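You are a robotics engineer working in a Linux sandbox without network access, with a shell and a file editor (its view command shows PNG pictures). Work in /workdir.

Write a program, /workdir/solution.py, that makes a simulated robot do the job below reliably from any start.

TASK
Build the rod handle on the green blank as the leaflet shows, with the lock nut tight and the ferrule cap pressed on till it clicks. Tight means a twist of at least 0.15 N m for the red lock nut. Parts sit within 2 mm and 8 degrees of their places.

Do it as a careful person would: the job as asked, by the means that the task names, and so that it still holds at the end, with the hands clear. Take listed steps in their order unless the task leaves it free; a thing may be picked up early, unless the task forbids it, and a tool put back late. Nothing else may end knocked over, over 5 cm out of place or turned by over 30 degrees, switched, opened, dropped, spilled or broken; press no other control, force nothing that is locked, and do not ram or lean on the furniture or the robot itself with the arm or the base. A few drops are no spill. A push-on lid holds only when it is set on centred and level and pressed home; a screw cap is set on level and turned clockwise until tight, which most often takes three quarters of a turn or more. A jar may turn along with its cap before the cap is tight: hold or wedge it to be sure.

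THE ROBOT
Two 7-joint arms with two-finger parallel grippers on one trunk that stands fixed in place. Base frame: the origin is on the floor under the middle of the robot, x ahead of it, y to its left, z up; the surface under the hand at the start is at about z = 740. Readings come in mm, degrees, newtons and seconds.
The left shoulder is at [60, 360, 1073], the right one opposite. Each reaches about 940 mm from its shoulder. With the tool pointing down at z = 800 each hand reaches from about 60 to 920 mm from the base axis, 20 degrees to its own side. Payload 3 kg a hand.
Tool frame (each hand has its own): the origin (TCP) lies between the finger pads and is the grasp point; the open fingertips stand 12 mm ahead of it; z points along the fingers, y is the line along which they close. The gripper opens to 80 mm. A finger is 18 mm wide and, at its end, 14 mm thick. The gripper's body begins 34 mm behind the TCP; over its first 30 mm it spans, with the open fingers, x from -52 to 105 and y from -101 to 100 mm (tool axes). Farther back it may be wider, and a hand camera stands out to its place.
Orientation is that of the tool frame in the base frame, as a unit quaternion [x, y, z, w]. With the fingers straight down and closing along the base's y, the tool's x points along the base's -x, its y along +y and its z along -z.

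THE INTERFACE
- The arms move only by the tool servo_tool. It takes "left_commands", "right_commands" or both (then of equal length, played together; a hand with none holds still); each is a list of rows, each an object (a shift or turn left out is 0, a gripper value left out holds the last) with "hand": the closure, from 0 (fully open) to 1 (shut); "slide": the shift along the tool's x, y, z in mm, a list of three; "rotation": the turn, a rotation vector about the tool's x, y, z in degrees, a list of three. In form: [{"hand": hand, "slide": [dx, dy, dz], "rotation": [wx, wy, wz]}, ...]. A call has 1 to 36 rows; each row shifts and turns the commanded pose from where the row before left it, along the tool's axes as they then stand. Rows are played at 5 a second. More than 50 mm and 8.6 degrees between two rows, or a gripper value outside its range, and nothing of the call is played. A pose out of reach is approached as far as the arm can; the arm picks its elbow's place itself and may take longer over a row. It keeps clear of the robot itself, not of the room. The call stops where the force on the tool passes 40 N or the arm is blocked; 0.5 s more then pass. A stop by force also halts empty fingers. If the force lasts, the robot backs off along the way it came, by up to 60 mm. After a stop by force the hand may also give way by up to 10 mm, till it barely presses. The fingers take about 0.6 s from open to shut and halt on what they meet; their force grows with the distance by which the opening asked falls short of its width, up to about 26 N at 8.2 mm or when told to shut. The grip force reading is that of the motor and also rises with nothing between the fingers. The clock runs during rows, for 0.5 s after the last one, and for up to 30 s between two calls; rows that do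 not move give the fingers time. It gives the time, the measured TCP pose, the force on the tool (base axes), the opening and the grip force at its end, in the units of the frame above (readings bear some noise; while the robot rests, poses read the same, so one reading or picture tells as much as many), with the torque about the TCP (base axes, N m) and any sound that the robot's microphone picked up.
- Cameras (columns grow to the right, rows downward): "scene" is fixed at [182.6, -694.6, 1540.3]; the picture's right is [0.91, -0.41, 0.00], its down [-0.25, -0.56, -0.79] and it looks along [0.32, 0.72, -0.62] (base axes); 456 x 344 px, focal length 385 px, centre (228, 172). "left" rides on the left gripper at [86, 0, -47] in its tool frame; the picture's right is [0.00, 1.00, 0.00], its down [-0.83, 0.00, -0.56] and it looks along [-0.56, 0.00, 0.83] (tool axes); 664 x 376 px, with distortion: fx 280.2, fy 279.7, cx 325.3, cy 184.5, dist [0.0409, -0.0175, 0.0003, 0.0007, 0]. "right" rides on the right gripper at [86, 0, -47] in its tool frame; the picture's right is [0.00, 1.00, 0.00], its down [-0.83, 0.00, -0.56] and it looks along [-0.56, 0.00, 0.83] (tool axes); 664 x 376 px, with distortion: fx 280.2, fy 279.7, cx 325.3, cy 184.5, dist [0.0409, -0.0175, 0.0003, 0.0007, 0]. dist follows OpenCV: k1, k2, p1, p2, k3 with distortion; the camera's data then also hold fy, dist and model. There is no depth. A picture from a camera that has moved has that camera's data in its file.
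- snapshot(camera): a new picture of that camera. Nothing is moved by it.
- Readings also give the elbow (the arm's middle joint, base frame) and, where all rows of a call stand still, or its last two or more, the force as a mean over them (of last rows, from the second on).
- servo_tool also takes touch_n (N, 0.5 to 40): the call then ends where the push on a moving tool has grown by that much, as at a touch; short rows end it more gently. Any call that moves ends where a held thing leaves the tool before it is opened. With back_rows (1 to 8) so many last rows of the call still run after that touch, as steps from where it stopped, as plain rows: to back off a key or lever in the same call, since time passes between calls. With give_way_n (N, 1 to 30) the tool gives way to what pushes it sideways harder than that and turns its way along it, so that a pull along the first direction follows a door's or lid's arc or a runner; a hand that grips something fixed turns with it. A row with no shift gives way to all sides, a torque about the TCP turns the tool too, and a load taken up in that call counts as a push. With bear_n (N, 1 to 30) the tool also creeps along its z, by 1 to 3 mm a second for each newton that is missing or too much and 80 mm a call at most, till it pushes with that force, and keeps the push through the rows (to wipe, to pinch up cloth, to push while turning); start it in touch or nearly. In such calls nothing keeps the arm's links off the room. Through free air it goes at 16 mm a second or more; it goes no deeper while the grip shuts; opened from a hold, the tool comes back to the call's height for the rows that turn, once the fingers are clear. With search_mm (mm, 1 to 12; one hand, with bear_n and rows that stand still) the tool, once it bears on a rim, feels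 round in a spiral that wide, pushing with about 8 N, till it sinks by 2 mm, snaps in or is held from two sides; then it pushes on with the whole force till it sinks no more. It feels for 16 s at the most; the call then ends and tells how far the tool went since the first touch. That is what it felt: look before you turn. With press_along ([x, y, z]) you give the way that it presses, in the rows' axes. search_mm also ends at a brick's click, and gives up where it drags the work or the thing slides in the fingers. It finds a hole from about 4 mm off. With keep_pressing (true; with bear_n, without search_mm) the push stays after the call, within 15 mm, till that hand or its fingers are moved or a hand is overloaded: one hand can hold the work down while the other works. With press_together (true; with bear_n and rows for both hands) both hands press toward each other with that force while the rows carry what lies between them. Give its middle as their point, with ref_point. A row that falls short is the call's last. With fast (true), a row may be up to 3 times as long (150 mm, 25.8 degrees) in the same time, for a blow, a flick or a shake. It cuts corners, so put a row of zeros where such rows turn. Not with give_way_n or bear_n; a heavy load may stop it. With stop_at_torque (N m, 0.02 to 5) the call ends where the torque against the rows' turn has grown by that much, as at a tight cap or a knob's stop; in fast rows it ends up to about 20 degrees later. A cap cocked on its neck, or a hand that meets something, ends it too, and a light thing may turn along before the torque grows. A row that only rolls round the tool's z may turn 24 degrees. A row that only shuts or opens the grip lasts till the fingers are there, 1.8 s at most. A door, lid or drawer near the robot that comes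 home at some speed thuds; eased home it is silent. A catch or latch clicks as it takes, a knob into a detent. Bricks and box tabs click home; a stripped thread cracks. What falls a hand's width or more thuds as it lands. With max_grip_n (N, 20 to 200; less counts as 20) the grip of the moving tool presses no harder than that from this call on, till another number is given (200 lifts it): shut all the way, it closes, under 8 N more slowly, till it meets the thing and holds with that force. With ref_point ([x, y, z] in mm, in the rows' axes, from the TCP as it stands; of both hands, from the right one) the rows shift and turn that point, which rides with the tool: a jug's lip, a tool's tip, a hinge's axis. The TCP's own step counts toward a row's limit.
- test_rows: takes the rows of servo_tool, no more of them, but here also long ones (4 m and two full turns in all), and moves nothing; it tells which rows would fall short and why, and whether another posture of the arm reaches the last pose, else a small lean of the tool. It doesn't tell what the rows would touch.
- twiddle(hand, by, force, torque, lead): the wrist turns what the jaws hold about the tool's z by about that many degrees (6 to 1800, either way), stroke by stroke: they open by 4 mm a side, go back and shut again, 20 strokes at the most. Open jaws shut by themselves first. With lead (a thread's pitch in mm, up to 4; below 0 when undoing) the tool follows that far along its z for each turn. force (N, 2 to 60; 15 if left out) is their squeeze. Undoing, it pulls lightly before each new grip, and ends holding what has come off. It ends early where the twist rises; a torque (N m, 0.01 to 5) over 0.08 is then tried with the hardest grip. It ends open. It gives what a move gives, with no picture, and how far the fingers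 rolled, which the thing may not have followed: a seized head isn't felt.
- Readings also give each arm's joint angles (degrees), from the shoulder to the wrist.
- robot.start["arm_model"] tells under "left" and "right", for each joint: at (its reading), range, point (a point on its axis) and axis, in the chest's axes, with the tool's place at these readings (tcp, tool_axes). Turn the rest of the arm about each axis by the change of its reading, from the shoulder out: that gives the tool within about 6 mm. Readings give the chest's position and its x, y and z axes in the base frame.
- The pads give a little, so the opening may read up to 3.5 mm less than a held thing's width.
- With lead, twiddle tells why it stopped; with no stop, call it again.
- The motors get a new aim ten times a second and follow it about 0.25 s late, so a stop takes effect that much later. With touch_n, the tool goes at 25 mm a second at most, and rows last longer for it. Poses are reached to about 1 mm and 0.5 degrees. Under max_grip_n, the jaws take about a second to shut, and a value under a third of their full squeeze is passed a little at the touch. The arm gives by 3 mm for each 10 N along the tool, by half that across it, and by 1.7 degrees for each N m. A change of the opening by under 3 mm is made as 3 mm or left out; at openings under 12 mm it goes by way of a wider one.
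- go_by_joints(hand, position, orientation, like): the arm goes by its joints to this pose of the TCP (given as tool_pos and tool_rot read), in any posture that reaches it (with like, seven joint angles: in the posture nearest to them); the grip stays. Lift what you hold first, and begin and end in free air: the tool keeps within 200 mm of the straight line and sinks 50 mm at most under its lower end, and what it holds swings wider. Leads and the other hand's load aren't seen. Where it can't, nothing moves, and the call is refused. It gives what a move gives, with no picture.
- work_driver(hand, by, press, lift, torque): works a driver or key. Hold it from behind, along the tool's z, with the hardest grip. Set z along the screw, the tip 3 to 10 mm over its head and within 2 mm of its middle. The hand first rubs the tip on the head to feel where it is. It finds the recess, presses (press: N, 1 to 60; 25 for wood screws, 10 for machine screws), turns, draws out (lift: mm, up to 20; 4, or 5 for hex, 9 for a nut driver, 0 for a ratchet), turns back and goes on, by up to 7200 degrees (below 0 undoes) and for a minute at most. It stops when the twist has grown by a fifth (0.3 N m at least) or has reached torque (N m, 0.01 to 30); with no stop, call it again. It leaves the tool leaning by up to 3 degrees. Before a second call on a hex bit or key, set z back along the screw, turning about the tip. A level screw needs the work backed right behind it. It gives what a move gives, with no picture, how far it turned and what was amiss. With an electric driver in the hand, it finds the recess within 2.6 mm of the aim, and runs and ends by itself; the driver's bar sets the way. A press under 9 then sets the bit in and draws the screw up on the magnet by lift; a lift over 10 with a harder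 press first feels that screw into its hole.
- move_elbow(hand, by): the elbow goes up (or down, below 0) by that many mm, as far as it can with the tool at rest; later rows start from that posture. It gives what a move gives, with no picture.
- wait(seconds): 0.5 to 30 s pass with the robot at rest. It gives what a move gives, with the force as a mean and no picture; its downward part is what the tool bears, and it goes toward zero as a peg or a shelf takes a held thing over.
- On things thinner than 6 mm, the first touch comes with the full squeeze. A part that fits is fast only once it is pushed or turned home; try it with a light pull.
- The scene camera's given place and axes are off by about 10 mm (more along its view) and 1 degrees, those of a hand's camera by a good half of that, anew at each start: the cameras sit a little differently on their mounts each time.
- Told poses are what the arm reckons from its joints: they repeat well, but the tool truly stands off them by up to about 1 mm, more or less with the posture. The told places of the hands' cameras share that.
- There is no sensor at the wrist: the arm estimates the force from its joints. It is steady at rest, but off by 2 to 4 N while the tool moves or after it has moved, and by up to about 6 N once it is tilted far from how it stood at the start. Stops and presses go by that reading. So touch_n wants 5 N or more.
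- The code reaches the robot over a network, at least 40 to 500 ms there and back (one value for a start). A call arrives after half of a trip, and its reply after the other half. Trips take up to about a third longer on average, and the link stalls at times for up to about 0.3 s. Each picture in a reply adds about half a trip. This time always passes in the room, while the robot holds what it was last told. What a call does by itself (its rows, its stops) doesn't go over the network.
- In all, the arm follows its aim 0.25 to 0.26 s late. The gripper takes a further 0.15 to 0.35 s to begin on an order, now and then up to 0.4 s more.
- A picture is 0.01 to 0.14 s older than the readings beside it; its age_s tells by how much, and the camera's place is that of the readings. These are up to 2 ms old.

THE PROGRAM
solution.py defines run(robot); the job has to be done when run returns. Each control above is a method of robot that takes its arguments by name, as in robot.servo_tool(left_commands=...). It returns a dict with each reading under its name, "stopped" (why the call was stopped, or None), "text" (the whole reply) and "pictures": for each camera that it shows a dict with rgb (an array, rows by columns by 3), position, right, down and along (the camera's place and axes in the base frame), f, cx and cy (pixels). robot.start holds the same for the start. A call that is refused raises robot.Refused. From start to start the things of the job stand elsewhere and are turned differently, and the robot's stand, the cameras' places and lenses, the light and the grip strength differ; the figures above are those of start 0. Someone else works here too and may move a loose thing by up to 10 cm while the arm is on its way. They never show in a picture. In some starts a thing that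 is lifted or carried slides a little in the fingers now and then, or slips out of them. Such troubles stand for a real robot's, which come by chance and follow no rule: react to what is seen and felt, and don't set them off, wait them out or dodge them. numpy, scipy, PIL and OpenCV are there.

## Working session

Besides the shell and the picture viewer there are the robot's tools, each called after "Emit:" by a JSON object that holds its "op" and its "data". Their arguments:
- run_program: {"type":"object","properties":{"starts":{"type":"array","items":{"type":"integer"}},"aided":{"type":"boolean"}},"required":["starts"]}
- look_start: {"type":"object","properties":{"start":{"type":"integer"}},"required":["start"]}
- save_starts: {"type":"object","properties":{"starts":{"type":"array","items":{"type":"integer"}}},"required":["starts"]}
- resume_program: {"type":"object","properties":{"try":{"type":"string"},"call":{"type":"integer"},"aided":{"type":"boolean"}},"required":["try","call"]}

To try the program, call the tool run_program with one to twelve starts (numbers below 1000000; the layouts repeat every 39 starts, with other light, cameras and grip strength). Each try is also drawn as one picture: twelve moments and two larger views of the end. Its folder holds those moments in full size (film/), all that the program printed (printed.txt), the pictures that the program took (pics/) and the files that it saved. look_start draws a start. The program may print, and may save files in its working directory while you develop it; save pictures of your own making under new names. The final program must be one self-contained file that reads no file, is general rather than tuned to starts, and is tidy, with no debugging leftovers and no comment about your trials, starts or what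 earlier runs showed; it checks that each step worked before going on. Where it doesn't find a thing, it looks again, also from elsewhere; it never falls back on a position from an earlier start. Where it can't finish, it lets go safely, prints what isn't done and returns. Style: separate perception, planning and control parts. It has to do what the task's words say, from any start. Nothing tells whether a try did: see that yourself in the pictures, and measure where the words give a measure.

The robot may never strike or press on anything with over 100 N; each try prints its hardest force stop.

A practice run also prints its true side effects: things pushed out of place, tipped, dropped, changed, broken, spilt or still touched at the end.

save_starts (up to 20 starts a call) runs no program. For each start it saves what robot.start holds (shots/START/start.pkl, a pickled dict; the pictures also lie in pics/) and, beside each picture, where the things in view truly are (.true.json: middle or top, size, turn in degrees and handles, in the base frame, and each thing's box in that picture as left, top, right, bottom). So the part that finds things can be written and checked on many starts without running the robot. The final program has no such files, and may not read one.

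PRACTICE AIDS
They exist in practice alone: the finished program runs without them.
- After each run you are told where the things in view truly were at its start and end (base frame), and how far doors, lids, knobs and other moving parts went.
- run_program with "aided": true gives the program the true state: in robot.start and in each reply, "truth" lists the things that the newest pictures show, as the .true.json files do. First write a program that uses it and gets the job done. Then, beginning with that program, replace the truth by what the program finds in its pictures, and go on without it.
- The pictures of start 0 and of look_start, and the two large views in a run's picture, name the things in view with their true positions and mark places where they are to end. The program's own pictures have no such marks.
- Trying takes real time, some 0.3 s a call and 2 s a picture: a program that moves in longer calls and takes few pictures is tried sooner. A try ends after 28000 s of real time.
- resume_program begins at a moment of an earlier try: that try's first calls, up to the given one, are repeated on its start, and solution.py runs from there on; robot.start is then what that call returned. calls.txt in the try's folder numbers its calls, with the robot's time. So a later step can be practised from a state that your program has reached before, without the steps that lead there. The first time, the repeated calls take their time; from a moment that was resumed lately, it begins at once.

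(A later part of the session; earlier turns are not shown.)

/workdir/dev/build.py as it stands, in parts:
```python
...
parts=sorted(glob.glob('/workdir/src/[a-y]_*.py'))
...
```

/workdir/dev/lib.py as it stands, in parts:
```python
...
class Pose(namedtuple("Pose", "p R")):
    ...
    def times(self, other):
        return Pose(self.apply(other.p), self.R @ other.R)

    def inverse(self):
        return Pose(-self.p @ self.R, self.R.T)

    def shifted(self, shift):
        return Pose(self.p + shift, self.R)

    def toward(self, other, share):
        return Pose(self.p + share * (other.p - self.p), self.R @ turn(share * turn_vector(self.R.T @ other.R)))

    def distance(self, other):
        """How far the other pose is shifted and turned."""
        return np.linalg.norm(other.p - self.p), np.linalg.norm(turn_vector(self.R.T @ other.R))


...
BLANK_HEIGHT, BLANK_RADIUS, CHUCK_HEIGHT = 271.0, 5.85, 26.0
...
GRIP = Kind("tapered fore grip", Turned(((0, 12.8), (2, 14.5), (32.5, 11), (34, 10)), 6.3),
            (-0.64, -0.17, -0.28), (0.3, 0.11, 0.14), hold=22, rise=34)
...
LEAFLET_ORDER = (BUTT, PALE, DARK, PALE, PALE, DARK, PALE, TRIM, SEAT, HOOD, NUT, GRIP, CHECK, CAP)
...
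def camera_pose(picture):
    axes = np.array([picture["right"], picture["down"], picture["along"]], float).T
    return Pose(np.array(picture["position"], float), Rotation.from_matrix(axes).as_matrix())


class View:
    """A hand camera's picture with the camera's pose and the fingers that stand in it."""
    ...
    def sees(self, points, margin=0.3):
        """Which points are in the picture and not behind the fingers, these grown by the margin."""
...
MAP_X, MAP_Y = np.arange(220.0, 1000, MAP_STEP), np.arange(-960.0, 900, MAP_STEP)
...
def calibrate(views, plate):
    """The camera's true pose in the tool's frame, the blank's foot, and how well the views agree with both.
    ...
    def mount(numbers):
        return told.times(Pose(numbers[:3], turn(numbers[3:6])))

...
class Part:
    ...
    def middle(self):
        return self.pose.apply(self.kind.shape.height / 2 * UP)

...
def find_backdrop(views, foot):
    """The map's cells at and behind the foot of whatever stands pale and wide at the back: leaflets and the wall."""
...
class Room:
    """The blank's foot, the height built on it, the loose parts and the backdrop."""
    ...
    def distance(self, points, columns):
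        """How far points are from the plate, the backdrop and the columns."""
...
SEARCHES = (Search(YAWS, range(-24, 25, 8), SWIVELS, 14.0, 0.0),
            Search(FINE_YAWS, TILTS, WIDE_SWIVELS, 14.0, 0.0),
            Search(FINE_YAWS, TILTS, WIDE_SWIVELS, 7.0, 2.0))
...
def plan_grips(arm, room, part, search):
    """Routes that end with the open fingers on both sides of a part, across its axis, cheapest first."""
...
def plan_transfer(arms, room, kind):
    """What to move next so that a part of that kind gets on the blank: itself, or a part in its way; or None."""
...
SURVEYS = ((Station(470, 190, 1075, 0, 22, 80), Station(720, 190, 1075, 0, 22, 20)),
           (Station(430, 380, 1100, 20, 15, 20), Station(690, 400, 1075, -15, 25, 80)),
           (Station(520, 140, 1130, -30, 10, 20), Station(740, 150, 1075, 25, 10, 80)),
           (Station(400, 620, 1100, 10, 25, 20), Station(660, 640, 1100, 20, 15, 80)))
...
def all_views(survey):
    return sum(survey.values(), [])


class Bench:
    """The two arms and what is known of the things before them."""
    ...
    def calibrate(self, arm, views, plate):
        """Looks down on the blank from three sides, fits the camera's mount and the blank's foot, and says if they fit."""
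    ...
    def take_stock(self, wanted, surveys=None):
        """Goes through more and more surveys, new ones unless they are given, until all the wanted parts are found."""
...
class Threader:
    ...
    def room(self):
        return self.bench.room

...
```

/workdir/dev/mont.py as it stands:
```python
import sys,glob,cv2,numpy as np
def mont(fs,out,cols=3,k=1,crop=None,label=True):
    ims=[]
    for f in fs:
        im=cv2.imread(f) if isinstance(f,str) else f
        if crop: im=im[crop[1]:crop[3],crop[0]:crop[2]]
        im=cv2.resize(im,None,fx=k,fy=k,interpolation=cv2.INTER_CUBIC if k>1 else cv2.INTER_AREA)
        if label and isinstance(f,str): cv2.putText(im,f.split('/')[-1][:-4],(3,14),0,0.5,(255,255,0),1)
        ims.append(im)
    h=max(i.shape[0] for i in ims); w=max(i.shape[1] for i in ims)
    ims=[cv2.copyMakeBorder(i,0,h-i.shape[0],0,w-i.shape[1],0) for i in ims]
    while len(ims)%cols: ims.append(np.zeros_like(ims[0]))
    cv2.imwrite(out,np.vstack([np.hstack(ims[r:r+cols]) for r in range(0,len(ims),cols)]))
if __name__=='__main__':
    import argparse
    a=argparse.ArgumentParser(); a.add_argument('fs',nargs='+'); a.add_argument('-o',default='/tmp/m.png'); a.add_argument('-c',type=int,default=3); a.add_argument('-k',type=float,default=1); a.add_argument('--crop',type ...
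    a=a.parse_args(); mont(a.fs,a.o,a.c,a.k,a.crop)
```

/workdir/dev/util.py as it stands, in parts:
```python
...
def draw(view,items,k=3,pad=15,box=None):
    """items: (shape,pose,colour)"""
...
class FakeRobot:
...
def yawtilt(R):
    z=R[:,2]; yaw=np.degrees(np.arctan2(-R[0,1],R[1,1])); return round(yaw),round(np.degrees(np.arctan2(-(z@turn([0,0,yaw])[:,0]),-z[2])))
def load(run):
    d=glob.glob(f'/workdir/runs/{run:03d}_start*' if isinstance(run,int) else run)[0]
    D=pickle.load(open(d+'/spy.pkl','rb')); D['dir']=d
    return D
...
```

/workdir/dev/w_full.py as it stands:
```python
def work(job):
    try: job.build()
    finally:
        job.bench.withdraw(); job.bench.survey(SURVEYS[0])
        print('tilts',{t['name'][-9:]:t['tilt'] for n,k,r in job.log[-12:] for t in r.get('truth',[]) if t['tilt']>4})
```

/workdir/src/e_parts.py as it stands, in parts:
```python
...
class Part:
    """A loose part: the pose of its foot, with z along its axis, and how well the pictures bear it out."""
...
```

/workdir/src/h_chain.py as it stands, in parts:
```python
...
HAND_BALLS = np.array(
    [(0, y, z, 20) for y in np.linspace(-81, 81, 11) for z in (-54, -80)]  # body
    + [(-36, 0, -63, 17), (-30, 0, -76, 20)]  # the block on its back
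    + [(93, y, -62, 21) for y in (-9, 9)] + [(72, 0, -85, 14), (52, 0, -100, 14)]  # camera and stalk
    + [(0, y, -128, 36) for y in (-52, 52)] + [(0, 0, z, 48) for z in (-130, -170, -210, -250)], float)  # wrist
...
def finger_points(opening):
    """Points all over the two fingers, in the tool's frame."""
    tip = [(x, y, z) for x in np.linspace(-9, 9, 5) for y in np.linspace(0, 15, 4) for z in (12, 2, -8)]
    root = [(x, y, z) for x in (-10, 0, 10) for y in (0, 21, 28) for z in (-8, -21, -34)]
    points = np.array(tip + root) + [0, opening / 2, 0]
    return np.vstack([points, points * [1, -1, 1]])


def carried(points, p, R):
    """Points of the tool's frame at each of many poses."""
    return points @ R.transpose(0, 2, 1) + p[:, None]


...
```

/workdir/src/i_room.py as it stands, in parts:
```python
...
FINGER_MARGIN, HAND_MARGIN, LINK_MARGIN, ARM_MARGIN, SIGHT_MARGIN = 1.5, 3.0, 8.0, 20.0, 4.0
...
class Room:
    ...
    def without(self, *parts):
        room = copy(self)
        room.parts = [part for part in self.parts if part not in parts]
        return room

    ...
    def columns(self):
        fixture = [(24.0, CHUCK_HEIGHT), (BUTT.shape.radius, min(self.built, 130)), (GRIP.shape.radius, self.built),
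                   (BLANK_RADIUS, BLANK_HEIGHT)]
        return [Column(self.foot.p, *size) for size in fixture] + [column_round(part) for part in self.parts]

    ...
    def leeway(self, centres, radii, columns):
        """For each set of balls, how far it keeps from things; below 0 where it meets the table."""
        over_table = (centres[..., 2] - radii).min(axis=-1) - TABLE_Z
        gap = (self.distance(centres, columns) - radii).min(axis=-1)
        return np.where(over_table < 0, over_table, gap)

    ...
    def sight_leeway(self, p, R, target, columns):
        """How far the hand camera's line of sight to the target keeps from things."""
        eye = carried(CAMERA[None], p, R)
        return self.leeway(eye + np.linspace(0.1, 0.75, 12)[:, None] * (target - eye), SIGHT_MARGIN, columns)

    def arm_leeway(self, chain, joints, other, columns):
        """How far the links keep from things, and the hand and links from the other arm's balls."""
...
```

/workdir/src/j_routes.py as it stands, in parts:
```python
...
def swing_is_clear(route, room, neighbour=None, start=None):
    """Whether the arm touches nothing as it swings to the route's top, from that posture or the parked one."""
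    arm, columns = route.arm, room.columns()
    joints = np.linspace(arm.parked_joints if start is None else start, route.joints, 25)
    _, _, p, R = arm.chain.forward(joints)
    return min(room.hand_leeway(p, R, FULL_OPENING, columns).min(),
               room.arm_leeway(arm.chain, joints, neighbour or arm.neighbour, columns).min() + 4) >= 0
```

```bash
cd /workdir
tail -75 runs/035_start421/calls.txt | awk '{printf "%s %s %s; ", $1,$2,$4} END {print ""}'; ls runs/035_start421/pics | tail -40 | grep png | tr '\n' ' '
```

```text
349 750.7 servo_tool; 350 754.5 servo_tool; 351 756.0 servo_tool; 352 758.4 servo_tool; 353 759.9 servo_tool; 354 763.7 servo_tool; 355 765.4 servo_tool; 356 767.8 servo_tool; 357 769.2 servo_tool; 358 773.1 servo_tool; 359 774.5 servo_tool; 360 777.0 servo_tool; 361 778.6 servo_tool; 362 782.5 servo_tool; 363 784.1 servo_tool; 364 786.6 servo_tool; 365 788.2 servo_tool; 366 790.7 servo_tool; 367 793.8 go_by_joints; 368 796.6 servo_tool; 369 799.7 go_by_joints; 370 802.7 go_by_joints; 371 804.7 servo_tool; 372 804.9 snapshot; 373 807.2 servo_tool; 374 809.4 go_by_joints; 375 812.9 go_by_joints; 376 817.3 servo_tool; 377 817.5 snapshot; 378 818.7 servo_tool; 379 820.7 servo_tool; 380 820.9 snapshot; 381 823.6 servo_tool; 382 825.2 servo_tool; 383 828.1 servo_tool; 384 829.7 go_by_joints; 385 830.7 servo_tool; 386 833.5 go_by_joints; 387 836.4 servo_tool; 388 836.5 snapshot; 389 836.7 snapshot; 390 839.5 servo_tool; 391 839.6 snapshot; 392 839.9 snapshot; 393 843.5 servo_tool; 394 848.6 servo_tool; 395 848.8 snapshot; 396 849.0 snapshot; 397 851.8 servo_tool; 398 851.9 snapshot; 399 852.1 snapshot; 400 855.8 servo_tool; 401 860.9 servo_tool; 402 861.1 snapshot; 403 861.3 snapshot; 404 864.1 servo_tool; 405 864.2 snapshot; 406 864.4 snapshot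; 407 868.0 servo_tool; 408 873.2 servo_tool; 409 873.3 snapshot; 410 873.5 snapshot; 411 876.3 servo_tool; 412 876.5 snapshot; 413 876.7 snapshot; 414 880.3 servo_tool; 415 881.8 go_by_joints; 416 883.2 go_by_joints; 417 888.6 servo_tool; 418 888.7 snapshot; 419 888.9 snapshot; 420 891.7 servo_tool; 421 891.8 snapshot; 422 892.1 snapshot; 423 895.7 servo_tool; 
438_left.png 439_right.png 441_left.png 442_right.png 445_left.png 446_right.png 448_left.png 449_right.png 452_left.png 453_right.png 455_left.png 456_right.png 460_left.png 461_right.png 463_left.png 464_right.png 469_left.png 470_right.png 472_left.png 473_right.png 
```

View /workdir/runs/035_start421/film.png

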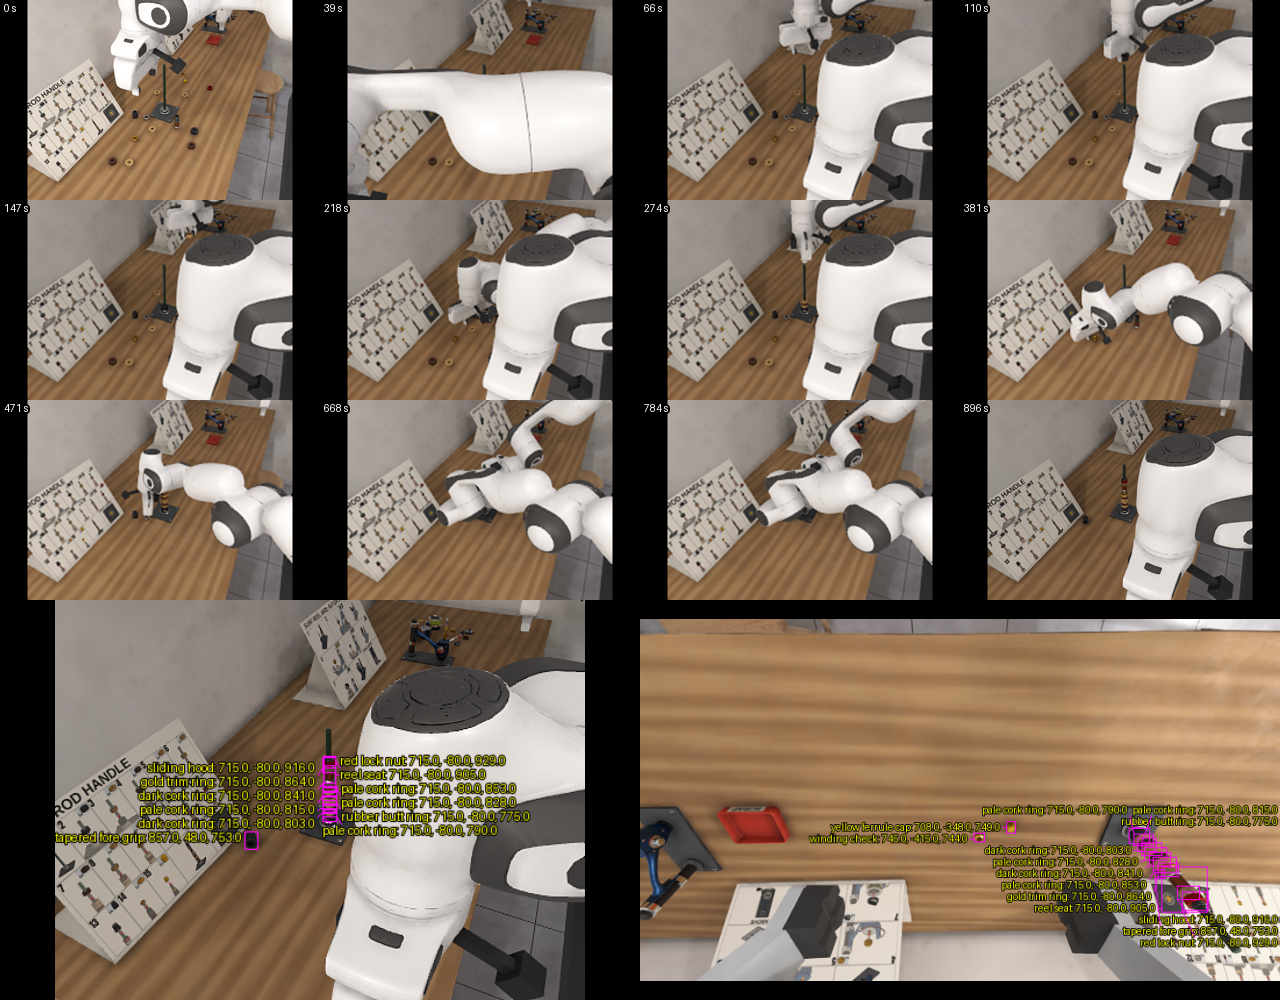

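```bash
cd /workdir && grep -v 'note(' src/k_plans.py; grep -v 'note(' src/i_room.py
```

```text
# ======================================================================================
# Planning: taking a part and bringing it to the blank or to a better place
# ======================================================================================

YAWS, FINE_YAWS = np.arange(0.0, 360.0, 15.0), np.arange(0.0, 360.0, 5.0)
TILTS = range(-40, 57, 4)
Search = namedtuple("Search", "yaws tilts swivels spare cost")
SEARCHES = (Search(YAWS, range(-24, 25, 8), SWIVELS, 14.0, 0.0),
            Search(FINE_YAWS, TILTS, WIDE_SWIVELS, 14.0, 0.0),
            Search(FINE_YAWS, TILTS, WIDE_SWIVELS, 7.0, 2.0))
EASY_COST = 6.0
LOOK_HEIGHT, TIP_GAP, THREAD_DEPTH = 60.0, 24.0, 25.0
PEERING = np.array([24.0, 0, -56])  # where the camera is from what it peers at, along the tool's axes
Transfer = namedtuple("Transfer", "part routes attitude")
Transfer.__doc__ = "A part, the routes to it, and how it is to be set down again (None: it goes on the blank)."


def finger_reach(tilt):
    """How far the fingertips reach below the TCP, with the gap that they keep from the table."""
    return 12 * np.cos(np.radians(tilt)) + 9 * np.sin(np.radians(abs(tilt))) + 2.4


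def grip_width(part):
    """How wide a part is between the pads."""
    shape, hold = part.kind.shape, part.kind.hold
    if part.attitude == UPSIDE_DOWN:
        return 2 * shape.radius
    return 2 * float(shape.radius_at(np.linspace(hold - 12, hold + 9, 22)).max())


def plan_grips(arm, room, part, search):
    """Routes that end with the open fingers on both sides of a part, across its axis, cheapest first."""
    kind, (x, y, _) = part.kind, part.pose.R[:, 2]
    height = kind.shape.height
    along = {UPRIGHT: kind.hold, LYING: min(kind.hold, height - 4), UPSIDE_DOWN: height - kind.hold}
    point = part.pose.apply(along[part.attitude] * UP)
    ground = part.pose.apply(kind.shape.hull)[:, 2].min()
    yaws = np.degrees(np.arctan2(y, x)) + np.array([0, 180]) if part.attitude == LYING else search.yaws
    ways = []
    for tilt in search.tilts:
        place = np.array([*point[:2], max(point[2], ground + finger_reach(tilt))])
        cost = search.cost + abs(tilt) / 8 * (1.5 if kind.shape.height < 10 else 0.8)
        grips = [Pose(place, tool_axes(yaw, tilt)) for yaw in yaws]
        ways += [Way([grip.shifted(LOOK_HEIGHT * UP), grip], cost) for grip in grips]
    return plan_routes(arm, room, room.without(part).columns(), ways, grip_width(part) + search.spare,
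                       point[2] - ground, search.swivels, target=part.middle)


def plan_peering(arms, room, part):
    """Routes to where a hand's camera looks into the bore of a standing part from close by, cheapest first."""
    top, routes = part.middle + part.kind.shape.height / 2 * UP, []
    for arm in arms:
        ways = [Way([Pose(top + R @ (PEERING - arm.mount.p) + 5 * UP, R)], abs(tilt - 6) / 4)
                for tilt in (6, -6) for R in (tool_axes(yaw, tilt) for yaw in YAWS)]
        routes += plan_routes(arm, room, room.columns(), ways, 30.0, target=top)
    return cheapest_first(routes)


def thread_depth(room, kind, held):
    """How far below the blank's tip the foot of a held part is taken before it is let go."""
    if kind.shape.blind:
        return CAP_DEPTH - 2
    return min(held.local(np.zeros(3))[2] + THREAD_DEPTH, BLANK_HEIGHT - room.built - 2)


def plan_threading(arm, room, kind, held):
    """Routes that bring a held part upright over the blank's tip and down on to it, cheapest first."""
    overs = [standing(*room.tip + TIP_GAP * UP, yaw).times(held.inverse()) for yaw in YAWS]
    ways = [Way([over, over.shifted(-(TIP_GAP + thread_depth(room, kind, held)) * UP)]) for over in overs]
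    return plan_routes(arm, room, room.columns(), ways, 2 * kind.shape.radius + 12, held.local(np.zeros(3))[2])


def free_spots(room, count=4):
    """Places with room all round and in easy reach of both arms, well apart from each other."""
    places = shift_grid(380, 20.0)
    places = places[np.abs(places[:, 0]) <= 100] + (460, 0, TABLE_Z)
    gaps = np.minimum(room.distance(places, room.columns()), 110) - np.abs(places[:, 1]) / 8
    spots = []
    for place in places[np.argsort(-gaps)]:
        if len(spots) < count and all(np.linalg.norm(place - spot) > 90 for spot in spots):
            spots.append(place)
    return spots


def plan_setting_down(arm, room, kind, held, attitude):
    """Routes that set a held part on a free spot of the table, upright or lying, cheapest first."""
    shape, spots, ways = kind.shape, free_spots(room), []
    leeway = 0.4 * np.degrees(np.arctan2(shape.profile[0][1], shape.height / 2)) if attitude == UPRIGHT else 8.0
    for tilt in TILTS:
        part = Pose(np.zeros(3), tool_axes(0, tilt)).times(held)
        level = abs(part.R[2, 2]) if shape.reversible and attitude == UPRIGHT else part.R[2, 2]
        lean = np.degrees(np.arccos(np.clip(level, -1, 1)))
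        if abs(lean - attitude) <= leeway:
            height = max(-part.apply(shape.hull)[:, 2].min(), finger_reach(tilt))
            for rank, spot in enumerate(spots):
                ends = [Pose(spot + height * UP, tool_axes(yaw, tilt)) for yaw in YAWS]
                ways += [Way([end.shifted(LOOK_HEIGHT * UP), end], abs(lean - attitude) / 3 + rank / 2) for end in ends]
    hang = np.linalg.norm(held.apply(shape.hull), axis=1).max()
    return plan_routes(arm, room, room.columns(), ways, 2 * shape.radius + 12, hang)


def plan_onward(arm, room, kind, held, attitude):
    if attitude is None:
        return plan_threading(arm, room, kind, held)
    return plan_setting_down(arm, room, kind, held, attitude)


def easiest_transfer(arms, room, parts, attitude):
    """The transfer of whichever of the parts is easiest to take and bring on, or None."""
    choices, onward_costs = [], {}
    for search in SEARCHES:
        grips = [(route, part) for arm in arms for part in parts for route in plan_grips(arm, room, part, search)]
        best = min((cost for cost, _, _ in choices), default=np.inf)
        for route, part in sorted(grips, key=lambda grip: grip[0].cost):
            if route.cost < best and swing_is_clear(route, room):
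                held = route.work[-1].inverse().times(part.pose)
                key = (route.arm, *np.round(held.R[:, 2], 2))
                if key not in onward_costs:
                    onward = plan_onward(route.arm, room.without(part), part.kind, held, attitude)
                    onward_costs[key] = next((way.cost for way in onward if swing_is_clear(way, room)), np.inf)
                choices.append((route.cost + onward_costs[key], route, part))
                best = min(best, choices[-1][0] + 2)
        if best < EASY_COST + 2:
            break
    choices = sorted((choice for choice in choices if choice[0] < np.inf), key=lambda choice: choice[0])
    if not choices:
        return None
    part = choices[0][2]
    return Transfer(part, [route for _, route, other in choices if other is part], attitude)


def next_step(arms, room, parts):
    """The transfer that does most for one of the parts, or None.

    Best is straight to the blank; else it is stood up in a better place, or laid on its side as a step toward that.
    """
    upright = [part for part in parts if part.attitude == UPRIGHT]
    return (easiest_transfer(arms, room, upright, None) or easiest_transfer(arms, room, parts, UPRIGHT)
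            or easiest_transfer(arms, room, [part for part in parts if part not in upright], LYING))


def plan_transfer(arms, room, kind):
    """What to move next so that a part of that kind gets on the blank: itself, or a part in its way; or None."""
    wanted = [part for part in room.parts if part.kind is kind]
    transfer = next_step(arms, room, wanted)
    if transfer:
        return transfer
    unhindered = next_step(arms, room.without(*room.parts), wanted)
    for route in unhindered.routes[:10] if unhindered else []:
        for other in room.without(unhindered.part).parts:
            if not plan_routes(route.arm, room, [column_round(other)], [Way(route.work)], route.opening,
                               swivels=WIDE_SWIVELS, target=unhindered.part.middle):
                transfer = easiest_transfer(arms, room, [other], min(other.attitude, LYING))
                if transfer:
                    return transfer
    return None
# ======================================================================================
# Planning: what is in the way
# ======================================================================================

BACKDROP_LEAN, BACKDROP_HEIGHT = np.radians(30), 270.0
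FINGER_MARGIN, HAND_MARGIN, LINK_MARGIN, ARM_MARGIN, SIGHT_MARGIN = 1.5, 3.0, 8.0, 20.0, 4.0
Column = namedtuple("Column", "place radius height")


def prism_distance(side, top):
    """The distance from an upright prism, given the distances from its side and from its top."""
    return np.where((side > 0) & (top > 0), np.hypot(side, top), np.maximum(side, top))


def column_round(part):
    hull = part.pose.apply(part.kind.shape.hull)
    return Column(part.middle, np.linalg.norm((hull - part.middle)[:, :2], axis=1).max(), hull[:, 2].max() - TABLE_Z)


class Room:
    """The blank's foot, the height built on it, the loose parts and the backdrop."""

    def __init__(self, foot, backdrop):
        self.foot, self.built, self.parts = foot, CHUCK_HEIGHT, []
        self.absent, self.failures = [], []  # the finds, and the ends of the routes, that came to nothing
        self.backdrop = MAP_STEP * cv2.distanceTransform((~backdrop).astype(np.uint8), cv2.DIST_L2, 5)

    @property
    def tip(self):
        return self.foot.apply(BLANK_HEIGHT * UP)

    def without(self, *parts):
        room = copy(self)
        room.parts = [part for part in self.parts if part not in parts]
        return room

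    @contextmanager
    def trying(self, route):
        """Keeps the route among the failures unless the work within goes through."""
        self.failures.append(route.work[-1])
        yield
        self.failures.pop()

    def resting_height(self, kind):
        """The height over the table at which the foot of the next part comes to rest on the blank."""
        return {CAP: BLANK_HEIGHT - CAP_DEPTH, NUT: self.built + NUT_TRAVEL}.get(kind, self.built)

    def columns(self):
        fixture = [(24.0, CHUCK_HEIGHT), (BUTT.shape.radius, min(self.built, 130)), (GRIP.shape.radius, self.built),
                   (BLANK_RADIUS, BLANK_HEIGHT)]
        return [Column(self.foot.p, *size) for size in fixture] + [column_round(part) for part in self.parts]

    def distance(self, points, columns):
        """How far points are from the plate, the backdrop and the columns."""
        x, y, height = np.moveaxis((points - TABLE_Z * UP).astype(np.float32), -1, 0)
        outside = np.abs(self.foot.local(points)[..., :2]) - PLATE.half
        gap = prism_distance(prism_distance(outside[..., 0], outside[..., 1]), height - PLATE.height)
        row = np.clip((x - np.tan(BACKDROP_LEAN) * height - MAP_X[0]) / MAP_STEP + 0.5, 0, len(MAP_X) - 1).astype(int)
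        column = np.clip((y - MAP_Y[0]) / MAP_STEP + 0.5, 0, len(MAP_Y) - 1).astype(int)
        before_backdrop = np.cos(BACKDROP_LEAN) * self.backdrop[row, column] - 2
        gap = np.minimum(gap, prism_distance(before_backdrop, height - BACKDROP_HEIGHT))
        for place, radius, top in columns:
            if height.min() < top + 100:
                gap = np.minimum(gap, prism_distance(np.hypot(x - place[0], y - place[1]) - radius, height - top))
        return gap

    def leeway(self, centres, radii, columns):
        """For each set of balls, how far it keeps from things; below 0 where it meets the table."""
        over_table = (centres[..., 2] - radii).min(axis=-1) - TABLE_Z
        gap = (self.distance(centres, columns) - radii).min(axis=-1)
        return np.where(over_table < 0, over_table, gap)

    def hand_leeway(self, p, R, opening, columns):
        return np.minimum(self.leeway(carried(finger_points(opening), p, R), FINGER_MARGIN, columns),
                          self.leeway(carried(HAND_BALLS[:, :3], p, R), HAND_BALLS[:, 3] + HAND_MARGIN, columns))

    def sight_leeway(self, p, R, target, columns):
        """How far the hand camera's line of sight to the target keeps from things."""
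        eye = carried(CAMERA[None], p, R)
        return self.leeway(eye + np.linspace(0.1, 0.75, 12)[:, None] * (target - eye), SIGHT_MARGIN, columns)

    def arm_leeway(self, chain, joints, other, columns):
        """How far the links keep from things, and the hand and links from the other arm's balls."""
        posture = chain.forward(joints)
        links = chain.link_balls(posture)
        centres = np.concatenate([carried(HAND_BALLS[:, :3], posture.p, posture.R), links.centres], axis=1)
        apart = cdist(centres.reshape(-1, 3), other.centres).reshape(len(centres), -1, len(other.radii)) - other.radii
        apart = (apart.min(axis=2) - np.r_[HAND_BALLS[:, 3], links.radii]).min(axis=1)
        return np.minimum(apart - ARM_MARGIN, self.leeway(links.centres, links.radii + LINK_MARGIN, columns))
```

```bash
cd /workdir && cat dev/util.py; cat dev/py; ls runs/035_start421/pics/*.png | xargs -n1 basename | head -30 | tr '\n' ' '; cat runs/035_start421/pics/438_left.json; sed -n 1,30p dev/moved.py; ls shots | tr '\n' ' '
```

```text
import sys,pickle,glob,json,time
sys.path.insert(0,'/workdir/dev')
from lib import *
from mont import mont
np.set_printoptions(precision=2,suppress=True,linewidth=200)
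def toolpose(r,side): return Pose(np.array(r[side+'_tool_pos'],float),Rotation.from_quat(r[side+'_tool_rot']).as_matrix())
AS_TOLD=Pose(np.zeros(3),np.eye(3))
def mkview(side,r,pic,mount=AS_TOLD):
    v=View(pic,toolpose(r,side),r[side+'_width'],toolpose(r,side).inverse().times(camera_pose(pic)).times(mount)); v.side=side; v.rgb=pic['rgb']; return v
def truth(start):
    d={}
    T=json.load(open(f'/workdir/shots/{start%39}/pics/000_scene.true.json'))['things']
    return T
def draw(view,items,k=3,pad=15,box=None):
    """items: (shape,pose,colour)"""
    P=[view.project(pose.apply(seen_outline(view,sh,pose)[0])) for sh,pose,c in items]
    allp=np.vstack(P)
    if box is None:
        if len(allp)==0: return np.zeros((10,10,3),np.uint8)
        x0,y0=np.maximum(allp.min(0)-pad,0).astype(int); x1,y1=np.minimum(allp.max(0)+pad,view.size).astype(int)
    else: x0,y0,x1,y1=box
    im=cv2.resize(np.ascontiguousarray(view.rgb[y0:y1,x0:x1,::-1]),None,fx=k,fy=k,interpolation=cv2.INTER_CUBIC)
    for p,(sh,pose,c) in zip(P,items):
        for u in p: cv2.circle(im,tuple(np.round(((u-[x0,y0]+0.5)*k-0.5)*16).astype(int)),12,c,-1,cv2.LINE_AA,4)
    return im
def mkviews(items,mount=AS_TOLD):
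    """items: (side,reply,pic) of one side; uses a constant camera-in-tool"""
    vs=[mkview(*i,mount) for i in items]
    L=[v.tool.inverse().times(v.told) for v in vs]
    C=Pose(np.mean([l.p for l in L],0),Rotation.from_matrix([l.R for l in L]).mean().as_matrix())
    for v in vs: v.tool=v.told.times(C.inverse())
    return vs
NAMES={'rubber butt ring':'butt','pale cork ring':'pale','dark cork ring':'dark','gold trim ring':'trim','reel seat':'seat','sliding hood':'hood','tapered fore grip':'grip','winding check':'check','red lock nut':'nut','yellow ferrule cap':'cap'}
def calibrated(run,s):
    st,shots,log=pickle.load(open(f'/workdir/runs/0{run}_start{s}/survey.pkl','rb')); C=pickle.load(open('/workdir/dev/cal.pkl','rb')); out=[]
    for sd in('left','right'):
        vs=mkviews([(side,r,pic) for tag,side,r,pic in shots if side==sd],C[s,sd][0]); out.append(vs)
    return out,C[s,'left'][1],st
def true_parts(s):
    T={}
    for cam in('scene','left','right'):
        for t in json.load(open(f'/workdir/shots/{s%39}/pics/000_{cam}.true.json'))['things']:
            if t['name'] in NAMES: T[tuple(t['centre'])]=NAMES[t['name']]
    return [(k,np.array(c[:2])) for c,k in T.items()]
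CALRUNS=((13,0),(13,1),(14,2),(14,3),(14,4),(14,5),(14,8),(14,11))
KN=dict(zip('butt pale dark trim seat hood nut grip check cap'.split(),KINDS)); NK={v.name:k for k,v in KN.items()}
def report(parts,T,tag=''):
    ok=[];bad=[];left=list(T)
    for p in parts:
        m=[t for t in left if t[0]==NK[p.kind.name] and np.linalg.norm(t[1]-p.pose.p[:2])<7]
        if m: left=[t for t in left if t is not m[0]]; ok.append((round(p.score,2),m[0][0],round(float(np.linalg.norm(m[0][1]-p.pose.p[:2])),1)))
        else: bad.append((round(p.score,2),NK[p.kind.name],*map(int,p.pose.p[:2])))
    print(tag,'low',sorted(ok)[:3],'maxerr',max([o[2] for o in ok]+[0]),'false',bad[:4],'MISSED' if left else '',left or '')
class FakeRobot:
    def __init__(s,st): s.start=st
def fake_arms(st):
    arms=Bench(FakeRobot(st)).arms
    for a in arms: a.joints=a.parked_joints
    return arms
def layout(s):
    st=pickle.load(open(f'/workdir/shots/{s}/start.pkl','rb'))
    foot,bd=pickle.load(open('/workdir/dev/layouts.pkl','rb'))[s]
    vs=[mkview(sd,st,st['pictures'][sd]) for sd in('left','right')]
    plate,score=max((find_plate(v) for v in vs),key=lambda r:r[1])
    if score>0.45: foot=Pose(plate.p*[1,1,0]+740*UP,plate.R)
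    full=np.zeros((len(MAP_X),len(MAP_Y)),bool); o=int((-720-MAP_Y[0])/2); full[:bd.shape[0],o:o+bd.shape[1]]=bd
    room=Room(foot,full); room.parts=[Part(KN[k],standing(*c,740),1) for k,c in true_parts(s)]
    return room,fake_arms(st)
def yawtilt(R):
    z=R[:,2]; yaw=np.degrees(np.arctan2(-R[0,1],R[1,1])); return round(yaw),round(np.degrees(np.arctan2(-(z@turn([0,0,yaw])[:,0]),-z[2])))
def load(run):
    d=glob.glob(f'/workdir/runs/{run:03d}_start*' if isinstance(run,int) else run)[0]
    D=pickle.load(open(d+'/spy.pkl','rb')); D['dir']=d
    return D
def shotview(D,s):
    m=Pose(*D['mounts'][s['side']])
    if not D.get('new'): m=Pose(*s['tool']).inverse().times(camera_pose(s['pic'])).times(m)
    v=View(s['pic'],Pose(*s['tool']),s['width'],m); v.side=s['side']; v.rgb=s['pic']['rgb']; return v
BYNAME={k.name:k for k in KINDS}
def track(D,name,a,b):
    last=None
    for i in range(a,min(b,len(D['log']))):
        n,k,r=D['log'][i]
        T=[(t['centre'],t['tilt']) for t in r.get('truth',[]) if name in t['name']]
        if T!=last or r.get('stopped') or r.get('heard'): print(i+1,n,r.get('time_s'),T,(r.get('stopped') or '')[:90],r.get('heard') or '')
        last=T
def true_at(D,call,name,near):
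    T=[t for t in D['log'][call-1][2].get('truth',[]) if t['name']==name]
    return min(T,key=lambda t:np.linalg.norm(np.array(t['centre'])-near),default=None)
def cycles(D):
    """groups of shots: pick_up looks followed by thread looks"""
    out=[]
    for s in D['shots']:
        if s['tag'] not in('pick_up','thread'): continue
        if s['tag']=='pick_up' and (not out or out[-1][-1]['tag']=='thread' or s['line']<=out[-1][-1]['line']): out.append([])
        out[-1].append(s)
    return out
#!/bin/bash
PYTHONPATH=$PYTHONPATH:/workdir/dev exec python3 "$@"
000_left.png 000_right.png 000_scene.png 005_left.png 006_right.png 008_left.png 009_right.png 013_left.png 014_right.png 017_left.png 018_right.png 022_left.png 023_right.png 025_left.png 026_right.png 030_left.png 031_right.png 034_left.png 035_right.png 040_left.png 043_left.png 045_left.png 052_right.png 055_right.png 057_right.png 064_right.png 068_right.png 076_right.png 084_right.png 089_right.png {"position": [408.0, 191.2, 1150.8], "right": [0.0025, 1.0, 0.0018], "down": [0.9766, -0.0029, 0.2151], "along": [0.2151, 0.0011, -0.9766], "f": 280.2, "cx": 325.3, "cy": 184.5, "fy": 279.7, "dist": [0.0409, -0.0175, 0.0003, 0.0007, 0], "model": "radial", "age_s": 0.078}from util import *
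rng=np.random.default_rng(int(sys.argv[1])); none=n=0
for s in map(int,sys.argv[1:]):
    room,arms=layout(s)
    for _ in range(8):
        i=rng.integers(len(room.parts)); old=room.parts[i]; k=old.kind
        a=rng.uniform(0,6.283); p=old.pose.p+rng.uniform(60,100)*np.array([np.cos(a),np.sin(a),0])
        r=room.without(old); r.parts=[q for q in r.parts if LEAFLET_ORDER.index(q.kind)>=LEAFLET_ORDER.index(k) and q.kind is not k]
        if room.without(old).distance((p+UP)[None],room.without(old).columns())[0]<k.shape.radius+5: continue
        r.parts.append(Part(k,standing(*p),1)); r.built=CHUCK_HEIGHT+sum(q.rise for q in LEAFLET_ORDER[:LEAFLET_ORDER.index(k)])
        tr=plan_transfer(arms,r,k); n+=1
        if not tr: none+=1; print(s,NK[k.name],p[:2].round(),'foot',room.foot.p[:2].round(),'gap',r.distance((p+UP)[None],[])[0].round(),flush=True)
print('none',none,'of',n)
0 1 10 11 12 13 14 15 16 17 18 19 2 20 21 22 23 24 25 26 27 28 29 3 30 31 32 33 34 35 36 37 38 39 4 5 6 7 8 9 xargs: basename: terminated by signal 13
```

Emit:
{"op": "save_starts", "data": {"starts": [421]}}

```text
shots/421: start.pkl, pics/000_scene.true.json, pics/000_right.true.json, pics/000_left.true.json
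```

```bash
cd /workdir && cat dev/build.py | head -30; cat > dev/replay.py <<'EOF'
"""rebuild the bench from an unaided try's pictures"""
from util import *
from PIL import Image
def pics(run):
    out=[]
    for f in sorted(glob.glob(run+'/pics/*.png')):
        n,side=f.split('/')[-1][:-4].split('_')
        if int(n): out.append((int(n),side,f))
    return sorted(out)
def pic(f):
    p=json.load(open(f[:-4]+'.json')); p['rgb']=np.array(Image.open(f).convert('RGB')); return p
def view_of(arm,f,opening):
    p=pic(f); v=View(p,camera_pose(p).times(arm.told_mount.inverse()),opening,arm.mount); v.rgb=p['rgb']; v.side=arm.side; return v
def survey_of(bench,items,stations):
    A={a.side:a for a in bench.arms}; views={a:[] for a in bench.arms}
    for i,(n,side,f) in enumerate(items): views[A[side]].append(view_of(A[side],f,stations[i//2].opening))
    return views
def rebuilt(run,start):
    st=pickle.load(open(f'/workdir/shots/{start}/start.pkl','rb')); b=Bench(FakeRobot(st)); P=pics(run)
    for a in b.arms: a.joints=a.parked_joints
    b.first_surveys=[survey_of(b,P[4*i:4*i+4],SURVEYS[i]) for i in range(4)]
    views=b.first_surveys[0]; plate,score=max(map(find_plate,all_views(views)),key=lambda f:f[1])
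    for k,a in enumerate(b.arms):
        a.mount,b.feet[a],sup=calibrate(views[a]+[view_of(a,f,80) for _,_,f in P[16+3*k:19+3*k]],plate)
    foot=b.feet[b.arms[0]].toward(b.feet[b.arms[1]],0.5); b.room=Room(foot,find_backdrop(all_views(views),foot))
    return b,P
EOF
cp solution.py dev/lib.py
cat > /tmp/t421.py <<'EOF'
from replay import *
b,P=rebuilt('/workdir/runs/035_start421',421)
print(b.room.foot.p,[a.mount.p for a in b.arms])
b.room.built=CHUCK_HEIGHT+sum(k.rise for k in LEAFLET_ORDER[:11])
last=P[-20:]
def show(): print([(NK[p.kind.name],p.middle.round(),p.attitude,p.pose.R[:,2].round(2),round(p.score,2)) for p in b.room.parts])
t=time.time(); b.take_stock(LEAFLET_ORDER[11:],[survey_of(b,last[4*i:4*i+4],SURVEYS[0]) for i in range(1)]); show(); print(time.time()-t)
tr=plan_transfer(b.arms,b.room,GRIP); print(tr and (tr.attitude,len(tr.routes)))
p=b.room.parts[0] if b.room.parts[0].kind is GRIP else [p for p in b.room.parts if p.kind is GRIP][0]
print('gap to backdrop',b.room.distance(p.middle[None],[]))
for s in SEARCHES: print([len(plan_grips(a,b.room,p,s)) for a in b.arms])
pickle.dump((b.room.foot.p,b.room.foot.R,b.room.backdrop,p.pose.p,p.pose.R),open('/tmp/s421.pkl','wb'))
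vs=all_views(survey_of(b,last[:4],SURVEYS[0]))
ims=[draw(v,[(GRIP.shape,p.pose,(0,255,0))],k=3,pad=45) for v in vs if v.sees(p.middle)]
h=max(i.shape[0] for i in ims); cv2.imwrite('/tmp/a.png',np.hstack([cv2.copyMakeBorder(i,0,h-i.shape[0],0,4,0) for i in ims]))
EOF
dev/py /tmp/t421.py
```

```text
import glob,sys
parts=sorted(glob.glob('/workdir/src/[a-y]_*.py'))
main=sys.argv[1:] 
txt='\n\n'.join(open(p).read().rstrip('\n')+'\n' for p in parts)
open('/workdir/dev/lib.py','w').write(txt)
if main and main[0]=='lib': sys.exit()
for m in main: txt+='\n\n'+open(m).read()
open('/workdir/solution.py','w').write(txt)
print(len(txt.splitlines()),'lines')
[715.54 -79.08 740.  ] [array([ 81.51,   4.21, -38.73]), array([ 86.04,   0.28, -50.91])]
[('cap', array([ 708., -348.,  749.]), 0, array([0., 0., 1.]), 0.72), ('check', array([ 745., -416.,  744.]), 0, array([0., 0., 1.]), 0.67), ('grip', array([857.,  49., 753.]), 90, array([ 0.53, -0.84, -0.11]), 0.45)]
1.5333259105682373
(90, 9)
gap to backdrop [43.03]
[0, 0]
[9, 0]
[9, 0]
```

View /tmp/a.png

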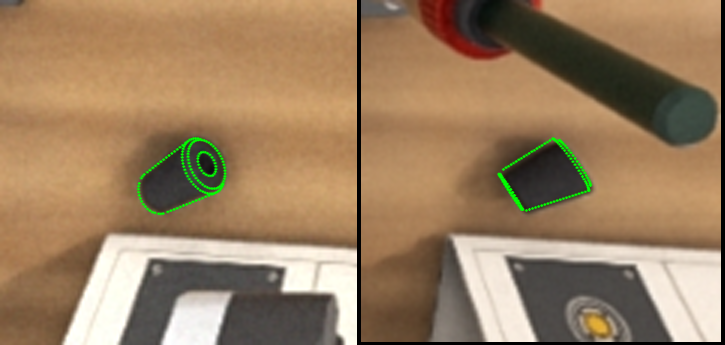

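```bash
cd /workdir && cat > /tmp/t421b.py <<'EOF'
from replay import *
b,P=rebuilt('/workdir/runs/035_start421',421)
b.room.built=CHUCK_HEIGHT+sum(k.rise for k in LEAFLET_ORDER[:11])
last=P[-20:]
for i in range(5):
    b.take_stock(LEAFLET_ORDER[11:],[survey_of(b,last[4*i:4*i+4],SURVEYS[0])])
    p=[p for p in b.room.parts if p.kind is GRIP][0]
    tr=plan_transfer(b.arms,b.room,GRIP)
    print(p.middle.round(1),p.pose.R[:,2].round(2),round(p.score,2),tr and (tr.attitude,[(r.arm.side,yawtilt(r.work[-1].R),round(float(r.leeway),1),round(r.cost,1)) for r in tr.routes[:9:2]]))
bd=b.room.backdrop
for y in range(-40,200,20):
    c=int((y-MAP_Y[0])/2); r=np.nonzero(bd[:,c]==0)[0]; print(y,MAP_X[r[0]] if len(r) else None,end='; ')
EOF
dev/py /tmp/t421b.py; grep -n "def find_fallen" -A32 src/e_rfallen.py | grep -v 'note('
```

```text
[857.5  48.8 752.7] [ 0.53 -0.84 -0.11] 0.45 (90, [('left', (122, 48), 1.0, np.float64(12.1)), ('left', (122, 44), 1.0, np.float64(12.3)), ('left', (122, 48), 1.0, np.float64(12.7)), ('left', (122, 44), 1.0, np.float64(12.9)), ('left', (122, 40), 1.0, np.float64(13.2))])
[857.6  49.1 752.7] [ 0.53 -0.84 -0.11] 0.47 (90, [('left', (122, 48), 1.0, np.float64(12.1)), ('left', (122, 48), 1.0, np.float64(12.3)), ('left', (122, 52), 1.0, np.float64(12.1)), ('left', (122, 48), 1.0, np.float64(12.7)), ('left', (122, 44), 1.0, np.float64(12.9))])
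[857.5  48.8 752.7] [ 0.53 -0.84 -0.11] 0.48 (90, [('left', (122, 48), 1.0, np.float64(12.1)), ('left', (122, 48), 1.0, np.float64(12.4)), ('left', (122, 52), 1.0, np.float64(12.1)), ('left', (122, 48), 1.0, np.float64(12.7)), ('left', (122, 44), 1.0, np.float64(12.8))])
[857.2  48.7 752.7] [ 0.52 -0.85 -0.11] 0.43 (90, [('left', (122, 48), 1.0, np.float64(12.0)), ('left', (122, 44), 1.0, np.float64(12.3)), ('left', (122, 48), 1.0, np.float64(12.8)), ('left', (122, 44), 1.0, np.float64(12.9)), ('left', (122, 40), 1.0, np.float64(13.0))])
[857.7  49.1 752.7] [ 0.54 -0.84 -0.11] 0.48 (90, [('left', (123, 48), 1.0, np.float64(12.1)), ('left', (123, 48), 1.0, np.float64(12.4)), ('left', (123, 52), 1.0, np.float64(12.1)), ('left', (123, 48), 1.0, np.float64(12.6)), ('left', (123, 44), 1.0, np.float64(12.8))])
-40 None; -20 None; 0 None; 20 902.0; 40 902.0; 60 902.0; 80 904.0; 100 904.0; 120 906.0; 140 908.0; 160 908.0; 180 910.0; 148:def find_fallen(views, kind, known, foot, region):
149-    """What may be parts of that kind in any attitude in that region of the map, apart from the known parts."""
150-    for place in odd_places(views, kind, known, region):
151-        ground = ground_at(foot, place)
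152-        showing = [view for view in views if shows_part(view, kind, standing(*ground))]
153-        showing = sorted(showing, key=lambda view: np.linalg.norm(view.pose.p - ground))[:4]
154-        if len(showing) >= 2:
155-            shifts = shift_grid(6 + 0.3 * max(kind.shape.height, 20), 2.0)
156-            for trial in telling_trials(attitude_trials(showing, kind, ground, shifts)):
157-                part, support = fit_resting(showing, trial)
158-                scores = [share * upper_likeness(view, part) ** 0.3 for view, share in zip(showing, support)]
159-                if not any(overlap(part, other) for other in known):
160-                    yield Part(kind, part.pose, 0.85 * float(np.mean(sorted(scores)[-3:])))
161-
162-
163-def overlap(part, other):
164-    return np.linalg.norm((part.middle - other.middle)[:2]) < 0.5 * (part.kind.shape.radius + other.kind.shape.radius)
165-
166-
167-def lacking(wanted, parts):
168-    """Those of the wanted kinds for which the parts hold no sure find."""
169-    return Counter(wanted) - Counter(part.kind for part in parts if part.score > SURE_SCORE)
170-
171-
172-def likeliest(finds, wanted, absent):
173-    """The likeliest finds, no more than are wanted; those count less that were not there on a closer look."""
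174-    misses = [sum(other.kind is find.kind and overlap(find, other) for other in absent) for find in finds]
175-    finds = [replace(find, score=find.score * 0.7 ** count) for find, count in zip(finds, misses)]
176-    parts = []
177-    for find in sorted(finds, key=lambda find: -find.score):
178-        more_wanted = sum(part.kind is find.kind for part in parts) < wanted.count(find.kind)
179-        if more_wanted and find.score > FAINT_SCORE and not any(overlap(find, part) for part in parts):
180-            parts.append(find)
```

```bash
cd /workdir && cat > /tmp/t421c.py <<'EOF'
from replay import *
b,P=rebuilt('/workdir/runs/035_start421',421)
b.room.built=CHUCK_HEIGHT+sum(k.rise for k in LEAFLET_ORDER[:11])
last=P[-20:]
b.take_stock(LEAFLET_ORDER[11:],[survey_of(b,last[:4],SURVEYS[0])])
room=b.room; p=[p for p in room.parts if p.kind is GRIP][0]; others=room.without(p).parts
for s in SEARCHES[1:]:
  for r in plan_grips(b.arms[0],room,p,s):
    w=r.work[-1]; cols=room.without(p).columns()
    print(s.spare,yawtilt(w.R),'lee',round(float(r.leeway),1),'fing',room.leeway(carried(finger_points(r.opening),w.p[None],w.R[None]),FINGER_MARGIN,cols).round(1),'hand',room.leeway(carried(HAND_BALLS[:,:3],w.p[None],w.R[None]),HAND_BALLS[:,3]+HAND_MARGIN,cols).round(1),'sight',room.sight_leeway(r.work[0].p[None],w.R[None],p.middle,cols).round(1),'arm',room.arm_leeway(b.arms[0].chain,r.work_joints[None],b.arms[0].neighbour,cols).round(1),r.work_joints.round(),swing_is_clear(r,room))
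for dx in(-2,0,1,2,4):
    out=[]
    for dy in(-2,0,2):
        q=Part(GRIP,p.pose.shifted([dx,dy,0]),1); room.parts=others+[q]; tr=plan_transfer(b.arms,room,GRIP); out.append(tr and len(tr.routes))
    print(dx,out)
EOF
dev/py /tmp/t421c.py; sed -n 1,34p src/j_routes.py | grep -v '^$'
```

```text
14.0 (122, 48) lee 1.0 fing [6.9] hand [1.] sight [56.4] arm [91.5] [ 34.  83. -34.  47. 100.  42.  87.] True
14.0 (122, 48) lee 1.0 fing [6.9] hand [1.] sight [56.4] arm [91.1] [20. 78.  0. 48. 66. 30. 89.] True
14.0 (122, 44) lee 1.0 fing [6.9] hand [1.] sight [54.6] arm [80.4] [ 34.  83. -34.  45.  94.  43.  93.] True
14.0 (122, 48) lee 1.0 fing [6.9] hand [1.] sight [56.4] arm [91.] [ 41.  89. -53.  48. 118.  50.  90.] True
14.0 (122, 48) lee 1.0 fing [6.9] hand [1.] sight [56.4] arm [91.] [ 41.  89. -53.  48. 118.  50.  90.] True
14.0 (122, 44) lee 1.0 fing [6.9] hand [1.] sight [54.6] arm [80.5] [ 42.  92. -60.  46. 118.  52.  96.] True
14.0 (122, 44) lee 1.0 fing [6.9] hand [1.] sight [54.6] arm [80.5] [ 42.  92. -60.  46. 118.  52.  96.] True
14.0 (122, 40) lee 1.0 fing [6.9] hand [1.] sight [52.9] arm [71.4] [ 42.  94. -64.  44. 115.  54. 102.] True
14.0 (122, 40) lee 1.0 fing [6.9] hand [1.] sight [52.9] arm [71.6] [ 43.  95. -67.  44. 118.  55. 102.] True
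7.0 (122, 48) lee 1.0 fing [8.6] hand [1.] sight [56.4] arm [91.5] [ 34.  83. -34.  47. 100.  42.  87.] True
7.0 (122, 48) lee 1.0 fing [8.6] hand [1.] sight [56.4] arm [91.1] [20. 78.  0. 48. 66. 30. 89.] True
7.0 (122, 44) lee 1.0 fing [10.4] hand [1.] sight [54.6] arm [80.4] [ 34.  83. -34.  45.  94.  43.  93.] True
7.0 (122, 48) lee 1.0 fing [8.6] hand [1.] sight [56.4] arm [91.] [ 41.  89. -53.  48. 118.  50.  90.] True
7.0 (122, 48) lee 1.0 fing [8.6] hand [1.] sight [56.4] arm [91.] [ 41.  89. -53.  48. 118.  50.  90.] True
7.0 (122, 44) lee 1.0 fing [10.4] hand [1.] sight [54.6] arm [80.5] [ 42.  92. -60.  46. 118.  52.  96.] True
7.0 (122, 44) lee 1.0 fing [10.4] hand [1.] sight [54.6] arm [80.5] [ 42.  92. -60.  46. 118.  52.  96.] True
7.0 (122, 40) lee 1.0 fing [10.4] hand [1.] sight [52.9] arm [71.4] [ 42.  94. -64.  44. 115.  54. 102.] True
7.0 (122, 40) lee 1.0 fing [10.4] hand [1.] sight [52.9] arm [71.6] [ 43.  95. -67.  44. 118.  55. 102.] True
-2 [18, 19, 19]
0 [8, 9, 10]
1 [None, None, None]
2 [None, None, None]
4 [None, None, None]
# ======================================================================================
# Planning: ways down to the work
# ======================================================================================
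SWIVELS, WIDE_SWIVELS = (0.0, -35.0, 35.0), (0.0, -35.0, 35.0, -70.0, 70.0, -105.0, 105.0)
LEAST_SLACK = 4.0
TRAVEL_CLEARANCE = 66.0  # a move by joints may sink by 50 mm
@dataclass
class Way:
    """The tool's poses at a piece of work, from the first to the deepest, and how little they are liked."""
    poses: list
    cost: float = 0.0
@dataclass
class Route:
    """An arm's way from high in free air down to a piece of work."""
    arm: "Arm"
    joints: np.ndarray  # at the first pose of the descent
    descent: list
    work: list
    work_joints: np.ndarray  # at the last pose of the work
    opening: float
    leeway: float
    cost: float
def cheapest_first(routes):
    return sorted(routes, key=lambda route: route.cost)
def shortage(value, plenty):
```

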